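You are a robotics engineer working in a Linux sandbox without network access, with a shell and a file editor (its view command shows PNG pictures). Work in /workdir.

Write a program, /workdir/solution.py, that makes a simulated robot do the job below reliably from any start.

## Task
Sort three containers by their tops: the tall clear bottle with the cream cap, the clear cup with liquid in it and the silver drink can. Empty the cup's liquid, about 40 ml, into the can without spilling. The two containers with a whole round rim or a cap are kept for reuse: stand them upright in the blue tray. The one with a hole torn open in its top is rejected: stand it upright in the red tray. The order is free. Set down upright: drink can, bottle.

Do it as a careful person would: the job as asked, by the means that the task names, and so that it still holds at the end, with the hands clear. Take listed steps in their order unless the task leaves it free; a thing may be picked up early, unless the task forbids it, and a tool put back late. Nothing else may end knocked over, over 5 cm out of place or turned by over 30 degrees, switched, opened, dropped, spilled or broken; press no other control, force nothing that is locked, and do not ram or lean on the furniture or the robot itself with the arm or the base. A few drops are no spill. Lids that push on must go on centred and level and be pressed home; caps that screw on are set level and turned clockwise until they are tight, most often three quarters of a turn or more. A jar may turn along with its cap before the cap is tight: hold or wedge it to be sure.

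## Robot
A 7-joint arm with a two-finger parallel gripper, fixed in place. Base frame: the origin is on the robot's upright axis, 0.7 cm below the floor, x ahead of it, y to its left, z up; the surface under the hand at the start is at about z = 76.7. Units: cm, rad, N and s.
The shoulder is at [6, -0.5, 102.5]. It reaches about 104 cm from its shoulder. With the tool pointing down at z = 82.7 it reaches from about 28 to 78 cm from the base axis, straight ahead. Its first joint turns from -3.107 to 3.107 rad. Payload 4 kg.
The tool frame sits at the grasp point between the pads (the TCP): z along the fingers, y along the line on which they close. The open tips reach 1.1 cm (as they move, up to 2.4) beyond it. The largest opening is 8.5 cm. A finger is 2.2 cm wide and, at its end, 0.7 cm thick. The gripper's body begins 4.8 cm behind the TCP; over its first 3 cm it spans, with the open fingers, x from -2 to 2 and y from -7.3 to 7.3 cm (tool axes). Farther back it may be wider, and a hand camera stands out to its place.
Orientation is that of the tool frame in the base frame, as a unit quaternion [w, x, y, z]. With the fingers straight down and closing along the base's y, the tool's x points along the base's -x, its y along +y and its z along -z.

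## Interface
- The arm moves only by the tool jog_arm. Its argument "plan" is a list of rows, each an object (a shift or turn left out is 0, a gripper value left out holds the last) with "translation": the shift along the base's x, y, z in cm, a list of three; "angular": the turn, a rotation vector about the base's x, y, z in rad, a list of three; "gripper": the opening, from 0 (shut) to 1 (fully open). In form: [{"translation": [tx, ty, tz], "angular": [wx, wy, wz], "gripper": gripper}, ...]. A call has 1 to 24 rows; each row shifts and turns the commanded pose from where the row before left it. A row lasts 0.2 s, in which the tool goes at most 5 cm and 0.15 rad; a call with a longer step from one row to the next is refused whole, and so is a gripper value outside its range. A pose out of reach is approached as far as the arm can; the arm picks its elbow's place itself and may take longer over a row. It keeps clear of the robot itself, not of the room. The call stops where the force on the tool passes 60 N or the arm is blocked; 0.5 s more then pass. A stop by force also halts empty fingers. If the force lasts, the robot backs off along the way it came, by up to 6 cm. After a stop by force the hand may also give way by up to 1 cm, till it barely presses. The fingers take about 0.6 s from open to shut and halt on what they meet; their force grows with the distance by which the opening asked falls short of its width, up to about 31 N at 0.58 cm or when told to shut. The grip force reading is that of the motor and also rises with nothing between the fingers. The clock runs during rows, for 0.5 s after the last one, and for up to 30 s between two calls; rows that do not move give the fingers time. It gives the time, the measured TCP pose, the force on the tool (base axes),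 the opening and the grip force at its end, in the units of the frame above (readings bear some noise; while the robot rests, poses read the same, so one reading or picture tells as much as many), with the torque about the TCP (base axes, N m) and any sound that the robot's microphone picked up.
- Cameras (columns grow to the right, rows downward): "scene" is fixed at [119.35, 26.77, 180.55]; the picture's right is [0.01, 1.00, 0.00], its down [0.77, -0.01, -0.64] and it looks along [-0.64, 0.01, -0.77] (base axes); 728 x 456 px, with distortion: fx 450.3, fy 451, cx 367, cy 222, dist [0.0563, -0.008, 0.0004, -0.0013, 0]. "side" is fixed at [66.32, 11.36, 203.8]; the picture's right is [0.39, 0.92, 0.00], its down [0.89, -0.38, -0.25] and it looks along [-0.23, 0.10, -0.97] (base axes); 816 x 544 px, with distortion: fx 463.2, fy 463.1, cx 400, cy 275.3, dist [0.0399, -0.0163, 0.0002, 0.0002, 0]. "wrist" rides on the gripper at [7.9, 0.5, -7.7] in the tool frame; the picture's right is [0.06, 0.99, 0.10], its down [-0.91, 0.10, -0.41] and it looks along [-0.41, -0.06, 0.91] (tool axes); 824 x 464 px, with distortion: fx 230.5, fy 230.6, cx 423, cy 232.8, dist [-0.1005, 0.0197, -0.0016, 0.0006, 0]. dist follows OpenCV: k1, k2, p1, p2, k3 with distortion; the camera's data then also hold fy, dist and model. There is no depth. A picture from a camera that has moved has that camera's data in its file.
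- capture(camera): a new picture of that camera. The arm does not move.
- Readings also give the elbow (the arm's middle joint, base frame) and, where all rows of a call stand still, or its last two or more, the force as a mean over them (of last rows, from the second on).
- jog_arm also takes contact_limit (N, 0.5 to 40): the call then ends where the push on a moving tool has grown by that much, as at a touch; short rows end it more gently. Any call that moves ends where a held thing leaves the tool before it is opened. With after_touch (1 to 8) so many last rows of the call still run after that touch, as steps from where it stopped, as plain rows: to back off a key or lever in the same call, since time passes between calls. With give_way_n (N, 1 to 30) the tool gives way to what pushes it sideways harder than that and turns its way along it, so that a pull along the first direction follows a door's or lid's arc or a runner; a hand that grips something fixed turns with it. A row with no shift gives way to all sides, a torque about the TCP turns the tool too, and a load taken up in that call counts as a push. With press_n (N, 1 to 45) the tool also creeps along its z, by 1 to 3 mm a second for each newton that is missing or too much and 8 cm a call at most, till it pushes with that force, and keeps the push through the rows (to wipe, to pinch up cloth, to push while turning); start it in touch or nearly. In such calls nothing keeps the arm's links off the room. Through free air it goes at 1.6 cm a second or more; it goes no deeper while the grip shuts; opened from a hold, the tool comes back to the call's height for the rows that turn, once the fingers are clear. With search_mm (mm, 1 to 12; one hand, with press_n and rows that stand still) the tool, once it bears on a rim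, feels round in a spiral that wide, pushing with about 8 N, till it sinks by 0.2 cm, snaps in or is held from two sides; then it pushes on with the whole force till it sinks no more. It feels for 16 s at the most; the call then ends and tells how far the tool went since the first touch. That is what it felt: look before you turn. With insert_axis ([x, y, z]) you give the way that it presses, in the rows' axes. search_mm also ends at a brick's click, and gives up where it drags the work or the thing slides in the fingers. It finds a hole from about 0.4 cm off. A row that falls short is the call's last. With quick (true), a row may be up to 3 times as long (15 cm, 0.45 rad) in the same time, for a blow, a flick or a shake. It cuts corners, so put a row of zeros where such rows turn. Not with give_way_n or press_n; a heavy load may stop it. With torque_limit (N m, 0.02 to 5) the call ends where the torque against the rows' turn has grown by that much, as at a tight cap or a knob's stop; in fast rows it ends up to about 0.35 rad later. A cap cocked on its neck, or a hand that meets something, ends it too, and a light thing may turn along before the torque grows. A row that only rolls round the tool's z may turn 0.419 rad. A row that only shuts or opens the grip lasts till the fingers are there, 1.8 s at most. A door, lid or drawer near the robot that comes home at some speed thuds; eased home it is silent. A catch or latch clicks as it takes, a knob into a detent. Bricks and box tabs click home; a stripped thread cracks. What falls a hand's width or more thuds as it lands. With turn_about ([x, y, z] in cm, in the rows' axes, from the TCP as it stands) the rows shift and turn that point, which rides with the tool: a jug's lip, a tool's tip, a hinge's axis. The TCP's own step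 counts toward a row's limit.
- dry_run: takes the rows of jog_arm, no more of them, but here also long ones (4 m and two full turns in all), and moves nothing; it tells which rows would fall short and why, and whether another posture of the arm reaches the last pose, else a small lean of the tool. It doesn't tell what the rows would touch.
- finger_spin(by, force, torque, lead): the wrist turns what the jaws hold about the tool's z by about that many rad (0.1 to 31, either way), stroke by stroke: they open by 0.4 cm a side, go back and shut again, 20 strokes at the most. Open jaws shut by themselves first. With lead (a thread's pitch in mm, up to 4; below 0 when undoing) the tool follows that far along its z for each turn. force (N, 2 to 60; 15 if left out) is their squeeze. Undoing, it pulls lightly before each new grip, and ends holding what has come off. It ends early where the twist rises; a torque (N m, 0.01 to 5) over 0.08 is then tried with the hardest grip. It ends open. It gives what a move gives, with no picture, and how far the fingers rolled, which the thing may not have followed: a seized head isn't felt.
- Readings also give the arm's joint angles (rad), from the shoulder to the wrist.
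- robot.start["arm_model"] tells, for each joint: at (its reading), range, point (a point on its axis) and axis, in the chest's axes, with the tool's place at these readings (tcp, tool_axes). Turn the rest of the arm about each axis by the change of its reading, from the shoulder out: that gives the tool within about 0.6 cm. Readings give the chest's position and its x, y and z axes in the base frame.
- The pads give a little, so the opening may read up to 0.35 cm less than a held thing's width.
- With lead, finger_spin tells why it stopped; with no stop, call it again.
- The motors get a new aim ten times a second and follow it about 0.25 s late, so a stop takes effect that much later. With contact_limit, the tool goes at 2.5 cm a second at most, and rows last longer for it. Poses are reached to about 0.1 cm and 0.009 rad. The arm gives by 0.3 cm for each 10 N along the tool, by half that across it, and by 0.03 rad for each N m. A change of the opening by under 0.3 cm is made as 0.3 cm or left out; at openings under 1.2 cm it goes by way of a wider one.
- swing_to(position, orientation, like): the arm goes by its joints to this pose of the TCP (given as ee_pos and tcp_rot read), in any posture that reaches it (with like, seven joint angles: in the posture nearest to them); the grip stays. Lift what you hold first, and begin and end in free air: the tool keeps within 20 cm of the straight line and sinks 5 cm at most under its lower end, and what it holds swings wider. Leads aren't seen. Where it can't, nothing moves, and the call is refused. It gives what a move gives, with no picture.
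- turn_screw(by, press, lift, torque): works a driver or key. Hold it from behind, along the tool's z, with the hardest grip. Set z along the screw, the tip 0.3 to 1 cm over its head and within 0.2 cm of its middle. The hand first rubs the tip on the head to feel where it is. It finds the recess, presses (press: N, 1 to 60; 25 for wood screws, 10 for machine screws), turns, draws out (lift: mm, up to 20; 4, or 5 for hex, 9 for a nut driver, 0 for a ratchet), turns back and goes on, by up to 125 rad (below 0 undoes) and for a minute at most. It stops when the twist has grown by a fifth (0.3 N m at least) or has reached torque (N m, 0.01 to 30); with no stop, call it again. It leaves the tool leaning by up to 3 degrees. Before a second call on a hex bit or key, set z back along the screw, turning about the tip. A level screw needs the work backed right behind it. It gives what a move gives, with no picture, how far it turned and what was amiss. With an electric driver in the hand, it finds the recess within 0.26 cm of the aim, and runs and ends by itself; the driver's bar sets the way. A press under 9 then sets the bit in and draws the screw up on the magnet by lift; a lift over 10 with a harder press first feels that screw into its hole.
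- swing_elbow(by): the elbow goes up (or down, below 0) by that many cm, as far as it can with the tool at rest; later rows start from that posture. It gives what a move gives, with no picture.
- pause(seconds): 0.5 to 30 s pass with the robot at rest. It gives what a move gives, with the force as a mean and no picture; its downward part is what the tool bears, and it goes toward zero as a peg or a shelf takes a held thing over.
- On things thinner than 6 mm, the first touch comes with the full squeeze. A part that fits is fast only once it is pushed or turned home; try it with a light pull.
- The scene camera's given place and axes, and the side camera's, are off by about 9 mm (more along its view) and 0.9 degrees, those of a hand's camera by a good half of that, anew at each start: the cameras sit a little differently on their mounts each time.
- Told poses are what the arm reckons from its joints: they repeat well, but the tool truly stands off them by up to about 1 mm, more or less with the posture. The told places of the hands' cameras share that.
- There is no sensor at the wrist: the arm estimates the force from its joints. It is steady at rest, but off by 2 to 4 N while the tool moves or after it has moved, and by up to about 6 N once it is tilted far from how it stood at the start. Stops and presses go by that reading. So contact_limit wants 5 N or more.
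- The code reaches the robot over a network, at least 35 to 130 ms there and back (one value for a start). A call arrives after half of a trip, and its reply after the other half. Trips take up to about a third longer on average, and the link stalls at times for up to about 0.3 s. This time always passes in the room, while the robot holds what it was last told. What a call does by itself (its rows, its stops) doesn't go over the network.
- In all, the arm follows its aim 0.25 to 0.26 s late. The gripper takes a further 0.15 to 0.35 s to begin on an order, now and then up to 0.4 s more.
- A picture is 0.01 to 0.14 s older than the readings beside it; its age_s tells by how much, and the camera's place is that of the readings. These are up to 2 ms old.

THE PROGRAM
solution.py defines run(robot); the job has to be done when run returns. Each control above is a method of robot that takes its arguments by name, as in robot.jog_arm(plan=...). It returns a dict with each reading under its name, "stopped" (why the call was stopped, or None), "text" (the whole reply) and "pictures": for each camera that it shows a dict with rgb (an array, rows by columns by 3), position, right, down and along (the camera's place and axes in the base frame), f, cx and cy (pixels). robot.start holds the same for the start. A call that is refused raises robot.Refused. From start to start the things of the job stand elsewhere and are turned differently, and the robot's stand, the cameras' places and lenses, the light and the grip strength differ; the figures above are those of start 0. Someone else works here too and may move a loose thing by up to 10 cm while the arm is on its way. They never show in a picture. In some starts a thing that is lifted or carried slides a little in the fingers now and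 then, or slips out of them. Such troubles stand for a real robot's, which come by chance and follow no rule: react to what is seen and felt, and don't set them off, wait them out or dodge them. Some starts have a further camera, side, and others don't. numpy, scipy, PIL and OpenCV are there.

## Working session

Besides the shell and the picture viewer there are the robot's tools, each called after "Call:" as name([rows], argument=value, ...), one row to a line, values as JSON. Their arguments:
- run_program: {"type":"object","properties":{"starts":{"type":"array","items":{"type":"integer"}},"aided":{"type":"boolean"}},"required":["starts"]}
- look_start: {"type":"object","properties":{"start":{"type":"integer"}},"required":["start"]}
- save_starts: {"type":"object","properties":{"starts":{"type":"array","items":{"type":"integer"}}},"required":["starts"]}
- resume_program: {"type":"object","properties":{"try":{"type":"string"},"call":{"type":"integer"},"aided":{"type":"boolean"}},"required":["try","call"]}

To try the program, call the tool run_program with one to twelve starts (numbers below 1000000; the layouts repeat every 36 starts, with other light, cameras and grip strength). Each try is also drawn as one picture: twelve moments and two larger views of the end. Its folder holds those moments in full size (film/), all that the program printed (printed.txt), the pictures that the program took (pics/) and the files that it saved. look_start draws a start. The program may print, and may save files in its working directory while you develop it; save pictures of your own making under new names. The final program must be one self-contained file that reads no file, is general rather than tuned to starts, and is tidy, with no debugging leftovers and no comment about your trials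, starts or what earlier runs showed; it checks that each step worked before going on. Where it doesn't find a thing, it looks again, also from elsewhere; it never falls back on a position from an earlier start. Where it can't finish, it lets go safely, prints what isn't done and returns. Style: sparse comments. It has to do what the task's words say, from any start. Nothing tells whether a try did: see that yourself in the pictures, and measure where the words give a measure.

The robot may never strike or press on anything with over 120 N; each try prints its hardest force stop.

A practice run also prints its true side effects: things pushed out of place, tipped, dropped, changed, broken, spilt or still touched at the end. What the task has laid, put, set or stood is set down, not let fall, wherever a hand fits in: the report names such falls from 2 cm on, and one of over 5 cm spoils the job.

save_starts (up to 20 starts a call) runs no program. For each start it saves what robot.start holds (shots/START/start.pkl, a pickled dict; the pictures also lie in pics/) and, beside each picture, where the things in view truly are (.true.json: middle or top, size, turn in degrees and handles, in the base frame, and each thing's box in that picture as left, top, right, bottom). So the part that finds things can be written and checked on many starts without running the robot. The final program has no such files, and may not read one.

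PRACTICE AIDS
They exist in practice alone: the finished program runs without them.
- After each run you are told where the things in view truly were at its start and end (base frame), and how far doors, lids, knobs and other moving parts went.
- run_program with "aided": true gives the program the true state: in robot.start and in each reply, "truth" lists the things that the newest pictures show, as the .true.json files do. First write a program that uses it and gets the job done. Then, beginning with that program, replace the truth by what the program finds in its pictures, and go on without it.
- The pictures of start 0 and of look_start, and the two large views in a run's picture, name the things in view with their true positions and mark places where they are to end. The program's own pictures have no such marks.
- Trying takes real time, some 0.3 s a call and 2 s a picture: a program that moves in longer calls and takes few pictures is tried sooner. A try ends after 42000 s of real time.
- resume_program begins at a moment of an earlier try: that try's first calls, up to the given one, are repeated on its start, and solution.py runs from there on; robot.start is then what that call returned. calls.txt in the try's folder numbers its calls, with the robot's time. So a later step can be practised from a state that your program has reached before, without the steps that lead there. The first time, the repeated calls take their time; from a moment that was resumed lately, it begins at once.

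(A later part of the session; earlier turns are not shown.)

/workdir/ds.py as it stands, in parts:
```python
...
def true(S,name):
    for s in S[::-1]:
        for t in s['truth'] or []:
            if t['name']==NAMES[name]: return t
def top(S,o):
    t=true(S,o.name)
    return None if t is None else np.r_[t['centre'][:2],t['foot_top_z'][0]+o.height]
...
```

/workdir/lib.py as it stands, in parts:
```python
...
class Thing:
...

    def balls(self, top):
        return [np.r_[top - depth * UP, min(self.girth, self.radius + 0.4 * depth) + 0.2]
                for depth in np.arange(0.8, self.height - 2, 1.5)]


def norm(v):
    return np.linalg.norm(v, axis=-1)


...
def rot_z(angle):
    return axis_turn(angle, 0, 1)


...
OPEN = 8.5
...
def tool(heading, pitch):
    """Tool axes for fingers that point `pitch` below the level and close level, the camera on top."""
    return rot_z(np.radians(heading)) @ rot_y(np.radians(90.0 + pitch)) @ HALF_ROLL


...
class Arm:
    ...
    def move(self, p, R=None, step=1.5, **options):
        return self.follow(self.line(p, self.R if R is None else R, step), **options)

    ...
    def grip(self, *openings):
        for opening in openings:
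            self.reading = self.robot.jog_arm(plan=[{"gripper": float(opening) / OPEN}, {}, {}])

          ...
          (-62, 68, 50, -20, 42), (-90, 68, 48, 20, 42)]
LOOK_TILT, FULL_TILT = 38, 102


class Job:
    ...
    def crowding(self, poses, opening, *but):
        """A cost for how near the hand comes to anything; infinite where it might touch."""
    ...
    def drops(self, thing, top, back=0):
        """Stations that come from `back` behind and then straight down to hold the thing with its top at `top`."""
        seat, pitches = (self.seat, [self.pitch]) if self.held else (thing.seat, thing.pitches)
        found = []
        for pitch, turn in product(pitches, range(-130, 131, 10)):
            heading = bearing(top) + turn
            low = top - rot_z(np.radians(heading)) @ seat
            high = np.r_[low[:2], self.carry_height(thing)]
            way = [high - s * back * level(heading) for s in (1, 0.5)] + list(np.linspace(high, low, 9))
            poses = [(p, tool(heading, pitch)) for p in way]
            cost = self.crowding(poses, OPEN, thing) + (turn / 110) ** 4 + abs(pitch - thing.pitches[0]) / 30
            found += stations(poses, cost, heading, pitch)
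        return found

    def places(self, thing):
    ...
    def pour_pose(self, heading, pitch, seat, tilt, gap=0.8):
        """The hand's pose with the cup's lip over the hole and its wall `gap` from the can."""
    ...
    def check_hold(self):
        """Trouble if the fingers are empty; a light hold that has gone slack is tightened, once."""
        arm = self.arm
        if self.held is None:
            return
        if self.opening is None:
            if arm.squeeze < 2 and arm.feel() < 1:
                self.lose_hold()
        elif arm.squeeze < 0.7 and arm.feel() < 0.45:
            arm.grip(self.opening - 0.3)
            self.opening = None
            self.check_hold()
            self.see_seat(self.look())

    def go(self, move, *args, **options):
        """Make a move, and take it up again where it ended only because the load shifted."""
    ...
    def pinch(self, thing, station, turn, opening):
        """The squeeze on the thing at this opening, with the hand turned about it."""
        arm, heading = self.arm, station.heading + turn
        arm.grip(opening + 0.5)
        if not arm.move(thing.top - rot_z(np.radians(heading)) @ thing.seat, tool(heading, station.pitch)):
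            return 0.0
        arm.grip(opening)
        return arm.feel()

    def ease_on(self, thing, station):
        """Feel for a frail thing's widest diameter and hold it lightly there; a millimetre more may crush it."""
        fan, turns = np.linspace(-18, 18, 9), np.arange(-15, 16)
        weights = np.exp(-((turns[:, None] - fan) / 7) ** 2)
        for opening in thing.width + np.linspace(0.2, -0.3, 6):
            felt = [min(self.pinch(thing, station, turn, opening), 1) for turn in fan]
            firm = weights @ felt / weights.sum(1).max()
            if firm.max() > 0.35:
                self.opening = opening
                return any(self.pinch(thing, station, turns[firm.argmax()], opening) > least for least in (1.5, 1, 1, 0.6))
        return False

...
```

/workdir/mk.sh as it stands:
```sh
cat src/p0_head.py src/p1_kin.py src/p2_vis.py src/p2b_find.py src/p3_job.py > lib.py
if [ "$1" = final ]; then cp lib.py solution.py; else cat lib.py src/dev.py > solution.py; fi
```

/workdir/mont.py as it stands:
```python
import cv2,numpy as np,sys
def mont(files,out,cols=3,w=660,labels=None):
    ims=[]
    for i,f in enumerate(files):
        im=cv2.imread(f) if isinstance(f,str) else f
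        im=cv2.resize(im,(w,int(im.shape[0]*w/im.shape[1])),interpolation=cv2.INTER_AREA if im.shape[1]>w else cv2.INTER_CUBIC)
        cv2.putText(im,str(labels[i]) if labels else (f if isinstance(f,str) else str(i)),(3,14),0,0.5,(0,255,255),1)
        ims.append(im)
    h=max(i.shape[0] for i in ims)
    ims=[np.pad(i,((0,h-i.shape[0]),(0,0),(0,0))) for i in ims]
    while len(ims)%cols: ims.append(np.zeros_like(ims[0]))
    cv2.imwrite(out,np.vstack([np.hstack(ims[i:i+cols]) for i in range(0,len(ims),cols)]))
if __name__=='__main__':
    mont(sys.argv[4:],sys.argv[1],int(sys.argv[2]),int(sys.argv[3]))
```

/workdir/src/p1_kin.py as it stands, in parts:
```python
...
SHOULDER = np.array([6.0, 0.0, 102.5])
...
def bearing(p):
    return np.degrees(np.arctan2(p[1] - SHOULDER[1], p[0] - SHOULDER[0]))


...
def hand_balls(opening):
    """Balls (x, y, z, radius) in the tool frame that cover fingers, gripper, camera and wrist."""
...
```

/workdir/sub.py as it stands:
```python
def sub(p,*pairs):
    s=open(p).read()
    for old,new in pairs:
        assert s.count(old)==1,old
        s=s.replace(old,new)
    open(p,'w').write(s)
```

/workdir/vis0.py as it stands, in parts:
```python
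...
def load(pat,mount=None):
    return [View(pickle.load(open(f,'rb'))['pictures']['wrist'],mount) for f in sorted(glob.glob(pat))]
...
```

```bash
cd /workdir && cat src/p2_vis.py src/p2b_find.py && cat cs.py && cat sub.py
```

```text
# ---------------------------------------------------------------- the hand camera

@dataclass(eq=False)
class View:
    """A picture of the hand camera; balls in `hidden` block its sight, `mount` corrects its told place."""
    picture: dict
    hidden: list
    mount: np.ndarray

    def __post_init__(self):
        told = self.picture
        self.rgb = np.ascontiguousarray(told["rgb"], np.uint8)
        self.f = told["f"]
        self.lens = np.array([[self.f, 0, told["cx"]], [0, told.get("fy", self.f), told["cy"]], [0, 0, 1]])
        self.dist = np.array(told.get("dist", np.zeros(5)), float)
        axes = Rotation.from_matrix(np.column_stack([told["right"], told["down"], told["along"]]))
        self.p = told["position"] + axes.apply(self.mount[:3])
        self.R = (axes * Rotation.from_rotvec(self.mount[3:])).as_matrix()

        rows, columns = self.rgb.shape[:2]
        fan = self.rays(np.stack(np.meshgrid(np.arange(1.5, columns, 4), np.arange(1.5, rows, 4)), -1))
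        self.widest = (fan @ self.R[:, 2]).min() ** -2 - 1
        balls = np.reshape(self.hidden, (-1, 4))
        to = balls[:, :3] - self.p
        free = (fan @ to.T < np.sqrt(np.maximum(norm(to) ** 2 - balls[:, 3] ** 2, 0))).all(-1)
        free = cv2.resize(np.uint8(free), (columns, rows), interpolation=cv2.INTER_NEAREST)
        self.clear = cv2.erode(free, np.ones((7, 7)), borderValue=0)

    def rays(self, pixels):
        flat = cv2.undistortPointsIter(np.array(pixels, float).reshape(-1, 1, 2), self.lens, self.dist,
                                       None, None, (3, 40, 1e-8))[:, 0]
        return (unit(np.c_[flat, np.ones(len(flat))]) @ self.R.T).reshape(np.shape(pixels)[:-1] + (3,))

    def project(self, points):
        local = (points - self.p) @ self.R
        x, y = np.moveaxis(local[..., :2] / np.maximum(local[..., 2:], 1e-3), -1, 0)
        k1, k2, p1, p2, k3 = self.dist
        r = np.minimum(x * x + y * y, self.widest)
        gain = 1 + r * (k1 + r * (k2 + r * k3)) + np.clip(2 * (p1 * y + p2 * x), -0.1, 0.1)
        return np.stack([x * gain + p2 * r, y * gain + p1 * r], -1) * np.diag(self.lens)[:2] + self.lens[:2, 2]

    def colours(self, points, detail):
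        """The Lab colours at level points, smoothed over `detail` cm, and which of the points are in sight."""
        pixels = self.project(points)
        sigma = max(0.6, detail * self.f / max(self.p[2] - points[0, 0, 2], 5))
        (left, right), (top, bottom) = (np.clip([x.min() - 5 * sigma, x.max() + 5 * sigma], 0, size - 1).astype(int)
                                        for x, size in zip(pixels.T, self.clear.T.shape))
        lab = cv2.cvtColor(np.float32(self.rgb[top:bottom + 1, left:right + 1]) / 255, cv2.COLOR_RGB2Lab)
        return sample(blur(lab * np.float32([1, 1.5, 1.5]), sigma), pixels - (left, top)), sample(self.clear, pixels)


def sample(image, pixels):
    pixels = np.clip(pixels, -9, 9999).astype(np.float32)
    return cv2.remap(image, pixels[..., 0], pixels[..., 1], cv2.INTER_LINEAR)


def blur(image, sigma):
    return cv2.GaussianBlur(image, (0, 0), sigma)


def spread(image, kernel):
    return cv2.filter2D(np.float32(image), -1, np.float32(kernel), borderType=cv2.BORDER_CONSTANT)


def grid(middle, reach, cell):
    steps = cell * np.arange(-int(reach / cell), int(reach / cell) + 1)
    x, y = np.meshgrid(steps, steps)
    return middle + np.stack([x, y, 0 * x], -1)


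def peak(score):
    return np.unravel_index(score.argmax(), score.shape)


def on_level(eyes, rays, z):
    return eyes + rays * (z - eyes[:, 2:]) / rays[:, 2:]


def soften(errors, scale):
    """Residuals whose squares level off beyond `scale`, so that strays count little."""
    return np.sign(errors) * scale * np.sqrt(np.log1p((errors / scale) ** 2))


def calibrate(views):
    """The shift and turn of the camera on its mount that makes the rays to like features meet."""
    views = [replace(view, mount=np.zeros(6)) for view in views]
    sift = cv2.SIFT_create(1500, contrastThreshold=0.02, enable_precise_upscale=True)
    rays, marks = [], []
    for view in views:
        spots, mark = sift.detectAndCompute(cv2.cvtColor(view.rgb, cv2.COLOR_RGB2GRAY), view.clear)
        rays.append(view.rays([spot.pt for spot in spots]) if len(spots) > 1 else np.zeros((0, 3)))
        marks.append(np.sqrt(mark / mark.sum(1, keepdims=True)) if len(spots) > 1 else None)
    first = np.cumsum([0] + [len(r) for r in rays])
    links = []
    for i, j in combinations([k for k, mark in enumerate(marks) if mark is not None], 2):
        gap = 1 - marks[i] @ marks[j].T
        own, mate = np.arange(len(gap)), gap.argmin(1)
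        best, second = np.partition(gap, 1, axis=1)[:, :2].T
        askew = (unit(np.cross(views[j].p - views[i].p, rays[i])) * rays[j][mate]).sum(1)
        good = (best < 0.6 * second) & (gap.argmin(0)[mate] == own) & (np.abs(askew) < 0.06)
        links += zip(first[i] + own[good], first[j] + mate[good])
    if len(links) < 50:
        raise Trouble("the pictures show too little")
    track = connected_components(coo_matrix((np.ones(len(links)), np.transpose(links)), (first[-1],) * 2), False)[1]
    R = np.repeat([view.R for view in views], np.diff(first), 0)
    p = np.repeat([view.p for view in views], np.diff(first), 0)
    local = np.einsum("nji,nj->ni", R, np.vstack(rays))

    def misses(mount, used):
        which = np.unique(track[used], return_inverse=True)[1]
        along = np.einsum("nij,nj->ni", R[used], Rotation.from_rotvec(mount[3:]).apply(local[used]))
        eye = p[used] + R[used] @ mount[:3]
        depth = np.ones(len(eye))
        for _ in range(2):
            across = (np.eye(3) - along[:, :, None] * along[:, None]) / depth[:, None, None] ** 2
            a, b = np.zeros((which.max() + 1, 3, 3)) + 1e-14 * np.eye(3), np.zeros((which.max() + 1, 3, 1))
            np.add.at(a, which, across)
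            np.add.at(b, which, across @ eye[..., None])
            to = np.linalg.solve(a, b)[which, :, 0] - eye
            depth = np.clip((to * along).sum(1), 5, 150)
        return np.cross(to, along) / depth[:, None] * views[0].f

    mount, linked = np.zeros(6), np.bincount(track)[track] > 1
    likely = np.repeat([0.6, 0.01], 3)
    for limit in (15, 5, 2, 1.2, 1.2):
        used = linked & ~np.isin(track, track[linked][norm(misses(mount, linked)) > limit])
        mount = least_squares(lambda m: np.r_[misses(m, used).ravel(), 0.3 * m / likely], mount,
                              loss="soft_l1", f_scale=limit / 4, x_scale=likely).x
    return mount


# ---------------------------------------------------------------- finding things

def find_tray(tray, views, middle, reach):
    """The tray as it stands within `reach` of `middle`, or None."""
    cell = 0.5
    points = grid(middle, reach + 16, cell)
    tints = [blur(np.log(view.rgb + np.float32(6)) @ np.float32(tray.colour), 1) for view in views]
    total = count = 0
    for view, tint in zip(views, tints):
        pixels = view.project(points)
        seen = sample(view.clear, pixels)
        total, count = total + seen * np.minimum(sample(tint, pixels), 0.6), count + seen
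    seen, mean = np.minimum(count, 1), total / np.maximum(count, 1)
    away = norm(points - middle) / reach
    near = (away <= 1) * (1 - 0.1 * away)
    fits = []
    for heading in range(0, 180, 6):
        beyond = replace(tray, top=np.zeros(3), heading=heading).outside(grid(0, 16, cell))
        zones = beyond < -0.3, (beyond > 0.5) & (beyond < 3.5)
        areas = [np.maximum(spread(seen, zone), 1) for zone in zones]
        inner, outer = (spread(mean, zone) / area for zone, area in zip(zones, areas))
        score = near * (inner - outer) / np.sqrt(1 / areas[0] + 1 / areas[1])
        at = peak(score)
        if inner[at] > 0.1 and inner[at] - outer[at] > 0.2 and areas[0][at] > 0.5 * zones[0].sum():
            fits.append((score[at], heading, points[at], (inner[at] + outer[at]) / 2))
    if not fits:
        return None

    _, heading, top, divide = max(fits)
    eyes, rays = [], []
    for view, tint in zip(views, tints):
        mask = cv2.morphologyEx(np.uint8(tint > divide), cv2.MORPH_OPEN, np.ones((3, 3)))
        outline = np.argwhere(cv2.morphologyEx(mask, cv2.MORPH_GRADIENT, np.ones((3, 3))) * view.clear)
        if len(outline):
            rays += [ray for ray in view.rays(outline[:, ::-1]) if ray[2] < -0.3]
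            eyes += [view.p] * (len(rays) - len(eyes))
    eyes, rays = np.reshape(eyes, (-1, 3)), np.reshape(rays, (-1, 3))

    def placed(x):
        return replace(tray, top=x[:3], heading=x[3], half=x[4:])

    def off_outline(x):
        return np.min([placed(x).outside(on_level(eyes, rays, x[2] - down)) + 0.1 * down
                       for down in np.linspace(0, tray.height, 4)], 0)

    x = first = np.r_[top, heading, tray.half]
    slack = np.array([3, 3, 1.5, 10, 0.3, 0.3] if len(views) > 2 else [3, 3, 0.01, 10, 0.01, 0.01])
    for limit in (2.0, 0.6):
        close = np.abs(off_outline(x)) < limit
        eyes, rays = eyes[close], rays[close]
        x = least_squares(lambda x: np.r_[soften(off_outline(x), limit / 4), (x - first) / slack], x).x
    return placed(x) if len(rays) > 100 else None


def ring_map(view, points, radius):
    """For each point of a grid, how well edges follow a level ring around it, and how much of that is in sight."""
    cell = norm(points[0, 1] - points[0, 0])
    patch, seen = view.colours(points, 0.4 * cell)
    patch = blur(patch, 0.8)
    slope = (cv2.Scharr(patch, -1, 1, 0) + 1j * cv2.Scharr(patch, -1, 0, 1)) / 32
    grain = seen * (slope ** 2).sum(-1) / ((np.abs(slope) ** 2).sum(-1) + 0.3)
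    x, y, _ = np.moveaxis(grid(0, radius + 3 * cell, cell), -1, 0)
    ring = np.exp(-((np.hypot(x, y) - radius) / cell) ** 2)
    ring, twice = ring / ring.sum(), 2 * np.arctan2(y, x)
    return spread(grain.real, ring * np.cos(twice)) + spread(grain.imag, ring * np.sin(twice)), spread(seen, ring)


def likeness(rings, views, middle, reach, cell=0.12):
    """A level grid around `middle`, and how well the rings (depth, radius) show below each of its points."""
    points = grid(middle, reach + 4, cell)
    total, weight = 0, 0.22 * len(rings)
    for view in views:
        if not sample(view.clear, view.project(points[::16, ::16])).any():
            continue
        away = norm(view.p - points)
        worth = (max(view.p[2] - middle[2], 0) / away) ** 2 * np.minimum(1, 35 / away)
        for depth, radius in rings:
            score, seen = ring_map(view, points - depth * UP, radius)
            total, weight = total + worth * score, weight + worth * seen
    return points, np.where(np.abs(points - middle).max(-1) <= reach, total / weight, -1)


def best_place(rings, views, middle, reach):
    points, score = likeness(rings, views, middle, reach)
    return score.max(), points[peak(score)]


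def fit_ring(views, top, radius, slack):
    """The middle of the level ring that fits the edges; `slack` is how far its height and radius may change."""
    x = first = np.r_[top, radius]
    spokes = level(np.arange(0, 360, 4.0))
    for span in (0.4, 0.25, 0.2):
        steps = np.linspace(-span, span, 33)
        points = x[:3] + (x[3] + steps)[:, None] * spokes[:, None]
        eyes, edges = [], []
        for view in views:
            patch, seen = view.colours(points, 0.04)
            slope = norm(np.gradient(blur(patch, 1), axis=1))
            edge = points[np.arange(len(spokes)), (slope * np.exp(-(steps / span) ** 2)).argmax(1)]
            edges.append(edge[seen.all(1) & (unit(view.p - top)[2] > 0.5)])
            eyes.append(np.tile(view.p, (len(edges[-1]), 1)))
        eyes, edges = np.vstack(eyes), np.vstack(edges)

        def errors(x):
            off = norm(on_level(eyes, edges - eyes, x[2]) - x[:3]) - x[3]
            return np.r_[soften(off, 0.06), 0.1 * (x - first) / np.r_[1, 1, slack]]

        x = least_squares(errors, x).x
    return x[:3]


def fit_top(thing, views, top, bench):
    """The thing's top from several views; a sunken lid must not make it seem shorter than it is."""
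    top = fit_ring(views, top, thing.radius, (1, 0.3))
    return np.r_[top[:2], max(top[2], bench + thing.height)]


def distinct(guesses, apart):
    """The guesses (quality, place) that have no better one nearby, best first."""
    kept = []
    for quality, place in sorted(guesses, key=lambda guess: -guess[0]):
        if all(norm(place - other) > apart for _, other in kept):
            kept.append((quality, place))
    return kept


def likely_places(rings, views, middle, reach):
    """The three best places for the rings; a wide reach is searched coarsely and tile by tile."""
    half, cell = (17, 0.2) if reach > 17 else (reach, 0.12)
    guesses = []
    for tile in grid(middle, reach, 2 * half).reshape(-1, 3):
        points, score = likeness(rings, views, tile, half, cell)
        score[norm(points - middle) > reach] = -1
        for _ in range(3):
            place = points[peak(score)].copy()
            guesses.append((score.max(), place))
            score[norm(points - place) < 2.5] = -1
    return [place for _, place in distinct(guesses, 2.5)[:3]]


def sightings(thing, views, foot, reach, least):
    """Where several views show the thing's top within `reach` of `foot`, on the bench or a mat; best first."""
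    places = [place for rise in (0.1, 1.1)
              for place in likely_places(thing.rings, views, foot + (thing.height + rise) * UP, reach)]
    guesses = [best_place(thing.rings, views, place + z * UP, 1) for place in places for z in np.linspace(-0.6, 0.6, 5)]
    return [fit_top(thing, views, top, foot[2]) for quality, top in distinct(guesses, 5) if quality > least]


def spot_thing(thing, view, middle, reach):
    """The thing's top if one view shows it within `reach` of `middle` and on that very level; else None."""
    quality, top = best_place(thing.rings, [view], middle, reach)
    return fit_ring([view], top, thing.radius, (0.001, 0.3)) if quality > 0.48 else None


def find_seat(thing, view, seat):
    """Where a held thing's top is now, in axes that stand at the TCP with the fingers closing along y; or None."""
    guesses = []
    for rise in np.linspace(-2, 1.6, 19):
        points, score = likeness(thing.rings[:2], [view], seat + rise * UP, 2)
        score -= 0.04 * norm(points - seat) + (np.abs(points[..., 1]) > 0.45)
        guesses.append((score.max(), points[peak(score)]))
    quality, top = max(guesses, key=lambda guess: guess[0])
    return fit_ring([view], top, thing.radius, (0.3, 0.001)) if quality > 0.25 else None


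def find_hole(views, top):
    """The level offset of the dark opening in a can's lid, or None."""
    points = grid(top - 0.35 * UP, 3.2, 0.06)
    away = norm(grid(0, 1.2, 0.06))
    disc, collar = away < 0.6, (away > 0.95) & (away < 1.2)
    score = 0
    for view in views:
        light = np.log(view.colours(points, 0.04)[0][..., 0] + 5)
        darker = np.clip(spread(light, collar / collar.sum() - disc / disc.sum()), -0.5, 0.5)
        score = score + (darker + ring_map(view, points, 0.78)[0]) / len(views)
    offsets = (points - top) * [1, 1, 0]
    score[norm(offsets) > 1.8] = 0
    return offsets[peak(score)] if score.max() > 0.8 else None
import sys,glob,re,os
for d in sorted(glob.glob('runs/'+sys.argv[1]+'*')):
    L=open(d+'/log.txt').read().split('\n');P=[];out=[];on=False
    for l in L:
        m=re.search(r' g ([\d.]+) ([\d.]+)',l)
        if '# pinch' in l: P.append(float(l.split('-> ')[1]));out=[];on=True;t0=t
        if m: t=float(l.split()[2])
        if 'capture stand can' in l: on=False
        if not on: continue
        if m and float(m[1])<5.8: out.append(m[2]+('L' if 'left the tool' in l else 'T' if 'STOP' in l else ''))
        if 'touch_down' in l: out.append('td'+l.split('-> ')[1]+' %ds'%(t-t0))
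        if 'find_seat' in l: out.append('seat'+l.split('-> ')[1].replace(' ',''))
    k=(len(P)-1)//9*9
    print(d[9:],'free',max(P[:k-9],default=0),'|',*['%.1f'%x for x in P[k-9:k]],'|',*['%.1f'%x for x in P[k:]],'|',*out,open(d+'/printed.txt').read().strip().replace('\n',' ')[:200])
def sub(p,*pairs):
    s=open(p).read()
    for old,new in pairs:
        assert s.count(old)==1,old
        s=s.replace(old,new)
    open(p,'w').write(s)
```

```bash
cd /workdir && python cs.py 035 | cut -c1-330; cat src/dev.py; ls
```

```text
start135 free 0.4 | 0.5 0.9 1.6 5.0 1.8 0.1 0.4 0.8 1.2 | 4.7 | 4.5 4.8 4.7 4.8 5.4 4.9 td-0.4 29s 
start17 free 0.27 | 1.5 1.2 0.1 0.0 1.2 1.1 1.8 1.3 0.1 | 1.2 1.1 | 1.1 1.0 1.3 0.3 1.3 1.6 td-0.4 29s 
start2 free 0.43 | 0.1 1.2 1.3 1.0 2.6 0.0 0.9 1.6 2.2 | 1.0 3.6 | 3.5 4.2 3.4 3.7 4.0 3.8T td0.02 28s 
start21 free 2.8 | 0.1 0.0 0.0 0.2 0.1 0.1 0.8 2.8 0.9 | 1.3 0.1 1.4 1.0 1.8 | 2.3 2.8 2.5 2.3 2.3 3.4 td-0.4 28s 
start24 free 0.43 | 0.2 0.9 1.0 0.9 0.3 0.1 0.2 0.9 1.0 | 1.4 0.8 1.4 | 0.9 1.3 1.5 1.1 1.7 1.1T td0.05 27s 
start27 free 0.4 | 0.3 0.4 1.1 1.5 0.7 0.4 0.2 0.8 0.6 | 1.4 0.9 1.4 | 1.8 1.8 1.2 1.8 1.4 2.1 td-0.4 28s 
start29 free 0.57 | 2.0 1.0 2.3 0.1 1.3 2.1 1.5 1.1 1.5 | 3.2 | 3.4 2.9 2.9 3.4 3.1 5.5 td-0.4 28s 
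start3 free 0.37 | 1.6 1.1 3.0 0.9 1.3 0.1 1.3 1.4 2.7 | 1.6 | 1.2 1.5 1.2 1.5 1.0 1.9 td-0.4 27s 
start35 free 0.33 | 0.1 1.1 2.2 0.9 1.4 0.1 0.2 0.7 1.7 | 0.7 1.5 | 1.4 1.2 1.6 1.7 1.7 1.8 td-0.4 29s 
start6 free 0.1 | 0.1 0.0 0.5 2.7 0.5 1.6 0.1 1.3 0.7 | 2.2 | 1.8 1.9 2.0 2.1 2.2 2.7 td-0.4 28s 


import pickle as _pk, time as _tm
_N={'alcohol dipping cup':'cup','empty drink can':'can','alcohol bottle':'bottle','blue sorting tray':'blue','red sorting tray':'red'}
class _Spy:
    def __init__(s,robot):
        s._r=robot;s.start=robot.start;s.Refused=robot.Refused;s.tag='';s.n=0;s.last=robot.start;s.f=open('log.txt','w');s.seen={};s.shots=[]
        s.shots.append(dict(n=0,tag='start',pic=robot.start['pictures'].get('wrist'),truth=robot.start.get('truth'),state=s.state()))
    def state(s): return {k:s.last[k] for k in('t','ee_pos','tcp_rot','grip_width','joint angles')}
    def log(s,*a): print('   #',*a,file=s.f,flush=True)
    def __getattr__(s,name):
        fn=getattr(s._r,name)
        def call(**kw):
            s.n+=1
            try:r=fn(**kw)
            except s.Refused as e: s.log('REFUSED',name,e);raise
            if 'ee_pos' in r:
                s.last=r
                extra=[l for l in r['text'].split('\n') if not l.startswith(('t:','ee_pos','tcp_rot','force','mean force','torque','grip_','joint','elbow','chest'))]
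                if name!='pause' or kw.get('seconds',0)>1 or extra or r['stopped']: print(s.n,name,r['t'],r['ee_pos'],'F',r['force'],'g',r['grip_width'],r['grip_force'],'q',np.round(r['joint angles'],2).tolist(),('STOP '+r['stopped']) if r['stopped'] else '',('NOTE %s'%extra) if extra else '',file=s.f,flush=True)
            elif name=='dry_run':
                if 'short' in r['text']: s.log('DRY',r['text'])
            elif name=='capture':
                s.shots.append(dict(n=s.n,tag=s.tag,pic=list(r['pictures'].values())[0],truth=r.get('truth'),state=s.state()))
                ch=[]
                for t in r.get('truth') or []:
                    if t['name'] in _N:
                        v=(t['centre'],t['tilt'])
                        if s.seen.get(t['name'])!=v: ch.append(f"{_N[t['name']]} {t['centre']} tilt {t['tilt']} rel {np.round(np.array(t['centre'])-s.last['ee_pos'],1).tolist()}")
                        s.seen[t['name']]=v
                print(s.n,'capture',s.tag,*ch,file=s.f,flush=True)
            return r
        return call

import sys as _sys, traceback as _tb
def _f(x):
    if isinstance(x,np.ndarray): return np.round(x,2).tolist() if x.size<8 else '..'
    if isinstance(x,(Thing,Tray)): return x.name+str(_f(x.top))+(' h%.0f'%x.heading if isinstance(x,Tray) else '')
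    if isinstance(x,Station): return 'station turn %d pitch %d cost %.2f q%s'%(wrap(x.heading-bearing(x.poses[-1][0])),x.pitch,x.cost,_f(x.joints[0]))
    if isinstance(x,(list,tuple)): return [_f(y) for y in x if not isinstance(y,(View,Job))][:4]
    if isinstance(x,(float,np.floating)): return round(float(x),2)
    return x if not isinstance(x,View) else ''
def _trace(owner,name,args=True,when=None):
    fn=owner[name] if isinstance(owner,dict) else getattr(owner,name)
    def w(*a,**k):
        r=fn(*a,**k)
        if when is None or when(_sys._getframe(1).f_code.co_name): SPY.log(name,_f([x for x in a if isinstance(x,(Thing,Tray))]) if args else '','->',_f(r))
        return r
    owner.__setitem__(name,w) if isinstance(owner,dict) else setattr(owner,name,w)
for _n in('sightings','spot_thing','find_seat','find_hole','find_tray'): _trace(globals(),_n)
_trace(globals(),'best_place',when=lambda c:c in('spot_thing','pour'))
for _n in('enter','touch_down','inspect','pinch'): _trace(Job,_n)
_look=Job.look
def _lk(s):
    f=_sys._getframe(1);o=f.f_locals.get('thing') or f.f_locals.get('item')
    SPY.tag=f.f_code.co_name+(' '+o.name if o else '');v=_look(s);SPY.shots[-1].update(hidden=v.hidden,mount=v.mount);return v
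Job.look=_lk
_lg=Job.let_go
def _lg2(s): SPY.log('TROUBLE',_tb.format_exc()[-700:]);_lg(s)
Job.let_go=_lg2
_sv=Job.survey
def _sv2(s): _sv(s);SPY.log('SURVEY',_f(s.things),_f(s.trays),_f(s.bench),_f(s.mount[:3]),_f(np.degrees(s.mount[3:])))
Job.survey=_sv2
_run=run
def run(robot):
    global SPY
    SPY=_Spy(robot);t=_tm.process_time()
    try:_run(SPY)
    finally:
        SPY.log('cpu',_tm.process_time()-t)
        _pk.dump(SPY.shots,open('shots.pkl','wb'))
base.py
cmp.py
crop.py
cs.py
ds.py
g0.py
g1.py
hd.npy
hd.py
k0.py
lg.sh
lib.py
lib_old.py
lst.py
memtest.py
mk.sh
mont.py
mv.py
o3
params.json
pics
pl.py
plantest.py
pourx.py
pt2.py
runs
shots
solution.py
src
src_bak20
src_bak34
st.py
start0
sub.py
t1.py
t2.py
t3.py
t4.py
tmp.py
tmp_a.png
v
v_can2.png
vis0.py
```

```bash
cd /workdir && cat plantest.py | head -50; ls shots | wc -l; df -h /workdir | tail -1; du -sh runs
```

```text
import json,pickle,time
from ds import *
class Fake:
    def __init__(s,st): s.start=st
for tw in(0,14,-14):
  o=[]
  for way,out,height,turn,pitch in SURVEY:
    R=tool(way+tw+turn,pitch);p=np.r_[(SHOULDER+out*level(way+tw))[:2],76+height]-R@CAMERA
    b=hand_balls(OPEN);o.append((round(float(min([s.cost for s in stations([(p,R)],0,0,0)],default=99)),1),int(((p+b[:,:3]@R.T)[:,2]-b[:,3]).min())))
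  print(o)
for i in range(36):
    st=pickle.load(open(f'shots/{i}/start.pkl','rb'));J=Job(Fake(st))
    S=[dict(truth=json.load(open(f'shots/{i}/pics/000_{c}.true.json'))['things']) for c in st['pictures']]
    for o in J.things+J.trays: o.top=top(S,o)
    for o in J.trays: o.heading=true(S,o.name)['yaw']+90;J.bench=o.top[2]-4
    J.hole=1.27*level(true(S,'can')['yaw']-90)
    q=np.array([0,0,0,1.7,0,1,0.]);out=[];t=time.time()
    def d(s): return f"({wrap(s.heading-bearing(s.poses[-1][0])):.0f},{s.pitch},{s.cost:.1f}{'' if s.joints[0][5]>0 else '-'})"
    for th in J.things:
        S=[J.drops(th,th.top)]+([J.pours()] if th is J.cup else [])+[J.places(th)]
        out.append(th.name+('' if J.outlooks(th) else ' NOLOOK'));laden=False
        while S:
            r=rank(q,S,laden)
            if not r: out.append('NONE %s'%[len(x) for x in S]);break
            s=r[0];out.append(d(s));q=s.joints[0];laden=True;S=[[x for x in y if x.pitch==s.pitch] for y in S[1:]]
        else:
            J.held,J.pitch=th,s.pitch
            if not rank(q,[J.outlooks(th.tray)],True): out.append('NOTRAYLOOK')
            J.held=J.pitch=None
            th.top=s.poses[-1][0]+rot_z(np.radians(s.heading))@th.seat
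            if not J.outlooks(th): out.append('NOCHECK')
    print(i,*out,round(time.time()-t,1))
40
/dev/vda        252G  8.0G   74G  10% /
6.4G	runs
```

```bash
cd /workdir && cp -r src src_bak35 && python plantest.py > /tmp/pt_before.txt; python - <<'E'
from sub import sub
sub('src/p3_job.py',
("""LOOK_TILT, FULL_TILT = 38, 102
""","""LOOK_TILT, FULL_TILT = 38, 102
FAN = 18  # how far the hand turns either way about a frail thing to feel its width
"""),
("""            cost = self.crowding(poses, OPEN, thing) + (turn / 110) ** 4 + abs(pitch - thing.pitches[0]) / 30
""","""            cost = self.crowding(poses, OPEN, thing) + (turn / 110) ** 4 + abs(pitch - thing.pitches[0]) / 30
            if thing.frail and not self.held:
                cost += self.crowding([thing.grasp(heading + s * FAN, pitch) for s in (-1, 1)], thing.width + 1, thing)
"""),
("""        arm, heading = self.arm, station.heading + turn
        arm.grip(opening + 0.5)
        if not arm.move(thing.top - rot_z(np.radians(heading)) @ thing.seat, tool(heading, station.pitch)):
""","""        arm = self.arm
        arm.grip(opening + 0.5)
        if not arm.move(*thing.grasp(station.heading + np.clip(turn, -FAN, FAN), station.pitch)):
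"""),
("""        fan, turns = np.linspace(-18, 18, 9), np.arange(-15, 16)
""","""        fan, turns = np.linspace(-FAN, FAN, 9), np.arange(3 - FAN, FAN - 2)
"""),
("""            if firm.max() > 0.35:
                self.opening = opening
                return any(self.pinch(thing, station, turns[firm.argmax()], opening) > least for least in (1.5, 1, 1, 0.6))
""","""            if firm.max() > 0.42:
                self.opening, best = opening, turns[firm.argmax()]
                tries = (0, 1.5), (0, 1), (0, 1), (-5, 1), (5, 1), (-10, 1), (10, 1), (0, 0.6)
                return any(self.pinch(thing, station, best + aside, opening) > least for aside, least in tries)
"""))
sub('src/p0_head.py',
("""    def balls(self, top):
""","""    def grasp(self, heading, pitch):
        return self.top - rot_z(np.radians(heading)) @ self.seat, tool(heading, pitch)

    def balls(self, top):
"""))
E
sh mk.sh && python plantest.py > /tmp/pt_after.txt; grep -c NO /tmp/pt_before.txt /tmp/pt_after.txt; paste <(grep -o 'can.*bottle' /tmp/pt_before.txt) <(grep -o 'can.*bottle' /tmp/pt_after.txt) | awk -F'\t' '$1!=$2'; awk 'length>120' lib.py; python -m pyflakes lib.py 2>&1 | head
```

```text
/tmp/pt_before.txt:0
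/tmp/pt_after.txt:0
can (-91,58,0.8) (-40,58,0.2) bottle	can (-91,66,1.0) (-50,66,0.5) bottle
can (-91,58,1.0) (-50,58,0.3) bottle	can (91,58,1.0) (50,58,0.3) bottle
can (-91,58,0.9) (-40,58,0.2) bottle	can (-101,66,1.3) (-40,66,0.5) bottle
can (-81,58,0.5) (-40,58,0.3) bottle	can (-81,58,0.5) (-30,58,0.3) bottle
can (-91,58,0.8) (-40,58,0.2) bottle	can (-91,66,1.0) (-50,66,0.6) bottle
can (-81,58,0.7) (-20,58,0.5) bottle	can (-81,58,0.7) (0,58,0.5) bottle
can (-101,58,1.4) (-40,58,0.3) bottle	can (101,58,1.4) (40,58,0.3) bottle
                self.go(self.arm.move, *self.pour_pose(station.heading, self.pitch, self.seat, LOOK_TILT, 1.8), step=0.7)
python3.13: No module named pyflakes
```

```bash
cd /workdir && python - <<'E'
from sub import sub
sub('src/p3_job.py',
("""            cost = self.crowding(poses, OPEN, thing) + (turn / 110) ** 4 + abs(pitch - thing.pitches[0]) / 30
            if thing.frail and not self.held:
                cost += self.crowding([thing.grasp(heading + s * FAN, pitch) for s in (-1, 1)], thing.width + 1, thing)
""","""            cost = self.crowding(poses, OPEN, thing) + (turn / 110) ** 4 + abs(pitch - thing.pitches[0]) / 30
            if thing.frail and not self.held:
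                fan = [thing.grasp(heading + aside, pitch) for aside in (-FAN, FAN)]
                cost += self.crowding(fan, thing.width + 1, thing) / 10
"""),
("""                self.go(self.arm.move, *self.pour_pose(station.heading, self.pitch, self.seat, LOOK_TILT, 1.8), step=0.7)
""","""                pose = self.pour_pose(station.heading, self.pitch, self.seat, LOOK_TILT, 1.8)
                self.go(self.arm.move, *pose, step=0.7)
"""))
E
sh mk.sh && python plantest.py > /tmp/pt_after.txt; grep -c NO /tmp/pt_before.txt /tmp/pt_after.txt; paste <(grep -o 'can.*bottle' /tmp/pt_before.txt) <(grep -o 'can.*bottle' /tmp/pt_after.txt) | awk -F'\t' '$1!=$2 {print NR-1, $0}'; awk 'length>120' lib.py; python - <<'E'
import ast,re
s=open('lib.py').read();t=ast.parse(s)
names=set()
for n in ast.walk(t):
    if isinstance(n,(ast.FunctionDef,ast.ClassDef)): names.add(n.name)
    if isinstance(n,(ast.Import,ast.ImportFrom)): names|={a.asname or a.name for a in n.names}
for n in t.body:
    if isinstance(n,ast.Assign): names|={x.id for x in ast.walk(n.targets[0]) if isinstance(x,ast.Name)}
print([n for n in names if len(re.findall(r'\b'+n+r'\b',s))<2], len(s.split('\n')))
E
```

```text
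/tmp/pt_before.txt:0
/tmp/pt_after.txt:0
15 can (-91,58,0.8) (-40,58,0.2) bottle	can (-91,66,1.0) (-50,66,0.5) bottle
17 can (-91,58,1.0) (-50,58,0.3) bottle	can (-101,66,1.3) (-40,66,0.7) bottle
18 can (-91,58,0.9) (-40,58,0.2) bottle	can (-101,66,1.3) (-50,66,0.6) bottle
26 can (-81,58,0.5) (-40,58,0.3) bottle	can (-81,58,0.5) (-30,58,0.3) bottle
29 can (-91,58,0.8) (-40,58,0.2) bottle	can (-91,66,1.0) (-50,66,0.6) bottle
34 can (-81,58,0.7) (-20,58,0.5) bottle	can (-81,58,0.7) (-10,58,0.6) bottle
35 can (-101,58,1.4) (-40,58,0.3) bottle	can (101,58,1.4) (40,58,0.3) bottle
['__post_init__'] 1111
```

```bash
cd /workdir && cat > tmp.py <<'E'
import json,pickle,time
from ds import *
class Fake:
    def __init__(s,st): s.start=st
for i in (15,17,18,29,35):
    st=pickle.load(open(f'shots/{i}/start.pkl','rb'));J=Job(Fake(st))
    S=[dict(truth=json.load(open(f'shots/{i}/pics/000_{c}.true.json'))['things']) for c in st['pictures']]
    for o in J.things+J.trays: o.top=top(S,o)
    for o in J.trays: o.heading=true(S,o.name)['yaw']+90;J.bench=o.top[2]-4
    print(i,'can',J.can.top.round(1),'bottle',J.bottle.top.round(1))
    for aside in(-18,0,18):
        p,R=J.can.grasp(bearing(J.can.top)-90+aside,58);b=hand_balls(6.4);pts=p+b[:,:3]@R.T
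        col=(norm(pts[:,:2]-SHOULDER[:2])-6+np.maximum(0,pts[:,2]-SHOULDER[2]-10)-b[:,3]).min()
        it=J.bottle;g=np.hypot(np.maximum(norm(pts[:,:2]-it.top[:2])-it.girth,0),np.maximum(pts[:,2]-it.top[2],0))-b[:,3]
        print('  ',aside,'column %.1f bottle %.2f'%(col,g.min()),b[g.argmin()].round(1))
E
python tmp.py; grep -h "enter" runs/035_start{17,29,35}/log.txt | grep -v "pitch 70\|pitch 40" | grep "pitch 58\|pitch 66" | cut -c1-80
```

```text
15 can [26.8 14.5 89.7] bottle [84.7 22.2 94.4]
   -18 column 14.2 bottle 48.94 [ 0.7 -5.4 -7.   1.5]
   0 column 12.8 bottle 50.37 [ 0.7 -5.1 -5.   1.4]
   18 column 11.5 bottle 51.49 [ 0.7 -3.6  1.2  0.4]
17 can [28.5  4.5 90.5] bottle [86.5  1.  95.1]
   -18 column 11.8 bottle 47.73 [ 0.7 -5.4 -7.   1.5]
   0 column 10.4 bottle 49.11 [ 0.7 -5.1 -5.   1.4]
   18 column 9.1 bottle 50.54 [ 0.7 -5.1 -5.   1.4]
18 can [27.5  9.7 90. ] bottle [86.2 12.7 94.6]
   -18 column 12.5 bottle 48.85 [ 0.7 -5.4 -7.   1.5]
   0 column 11.0 bottle 50.26 [ 0.7 -5.1 -5.   1.4]
   18 column 9.7 bottle 51.67 [ 0.7 -3.6  1.2  0.4]
29 can [30.4  4.7 90.8] bottle [87.4 23.2 95.4]
   -18 column 13.7 bottle 48.20 [-0.7 -5.4 -7.   1.5]
   0 column 12.3 bottle 49.26 [-0.7 -5.4 -7.   1.5]
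   18 column 11.0 bottle 50.59 [ 0.7 -5.4 -7.   1.5]
35 can [25.8  5.3 89.9] bottle [83.8 13.3 94.6]
   -18 column 9.4 bottle 47.60 [-0.7 -5.4 -7.   1.5]
   0 column 8.0 bottle 48.91 [ 0.7 -5.4 -7.   1.5]
   18 column 6.7 bottle 50.33 [ 0.7 -5.1 -5.   1.4]
   # enter [] -> station turn -90 pitch 58 cost 0.97 q[1.14, -0.04, 0.3, 1.9, 0.
   # enter [] -> station turn -50 pitch 58 cost 0.26 q[1.66, 0.26, 0.0, 1.55, 0.
   # enter [] -> station turn -90 pitch 58 cost 0.82 q[0.94, -0.0, 0.15, 1.86, 0
   # enter [] -> station turn -40 pitch 58 cost 0.24 q[1.59, 0.35, -0.15, 1.42, 
   # enter [] -> station turn -101 pitch 58 cost 1.36 q[1.35, -0.04, 0.45, 1.91,
   # enter [] -> station turn -40 pitch 58 cost 0.29 q[1.55, 0.46, 0.0, 1.28, 0.
```

```bash
cd /workdir && python - <<'E'
from sub import sub
sub('src/p3_job.py',
("""            if thing.frail and not self.held:
                fan = [thing.grasp(heading + aside, pitch) for aside in (-FAN, FAN)]
                cost += self.crowding(fan, thing.width + 1, thing) / 10
""","""            if thing.frail and top is thing.top:
                fan = [thing.grasp(heading + aside, pitch) for aside in (-FAN, FAN)]
                cost += self.crowding(fan, thing.width + 1, thing)
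"""))
E
sh mk.sh && python plantest.py > /tmp/pt_after.txt; grep -c NO /tmp/pt_before.txt /tmp/pt_after.txt; paste <(grep -o 'can.*bottle' /tmp/pt_before.txt) <(grep -o 'can.*bottle' /tmp/pt_after.txt) | awk -F'\t' '$1!=$2 {print NR-1, $0}'; awk 'length>120' lib.py
```

```text
/tmp/pt_before.txt:0
/tmp/pt_after.txt:0
```

```bash
cd /workdir && sh mk.sh final && grep -n "open(\|pickle\|truth\|SPY" solution.py; python -c "
import solution,random
random.seed(5);L=list(range(36));random.shuffle(L);print([l+36*random.randint(10,25000) for l in L],L)"; md5sum solution.py
```

```text
[196010, 196748, 341623, 370345, 235007, 636474, 799965, 738496, 241930, 214659, 815061, 232610, 452414, 352804, 25799, 426426, 489780, 196162, 172242, 311569, 77201, 391836, 355855, 711807, 691787, 4323, 703409, 800096, 835184, 398959, 78252, 366005, 419545, 361437, 567490, 821896] [26, 8, 19, 13, 35, 30, 9, 28, 10, 27, 21, 14, 2, 4, 23, 6, 0, 34, 18, 25, 17, 12, 31, 15, 11, 3, 5, 32, 20, 7, 24, 29, 1, 33, 22, 16]
fd58c6503fa82738bc368951780dfe38  solution.py
```

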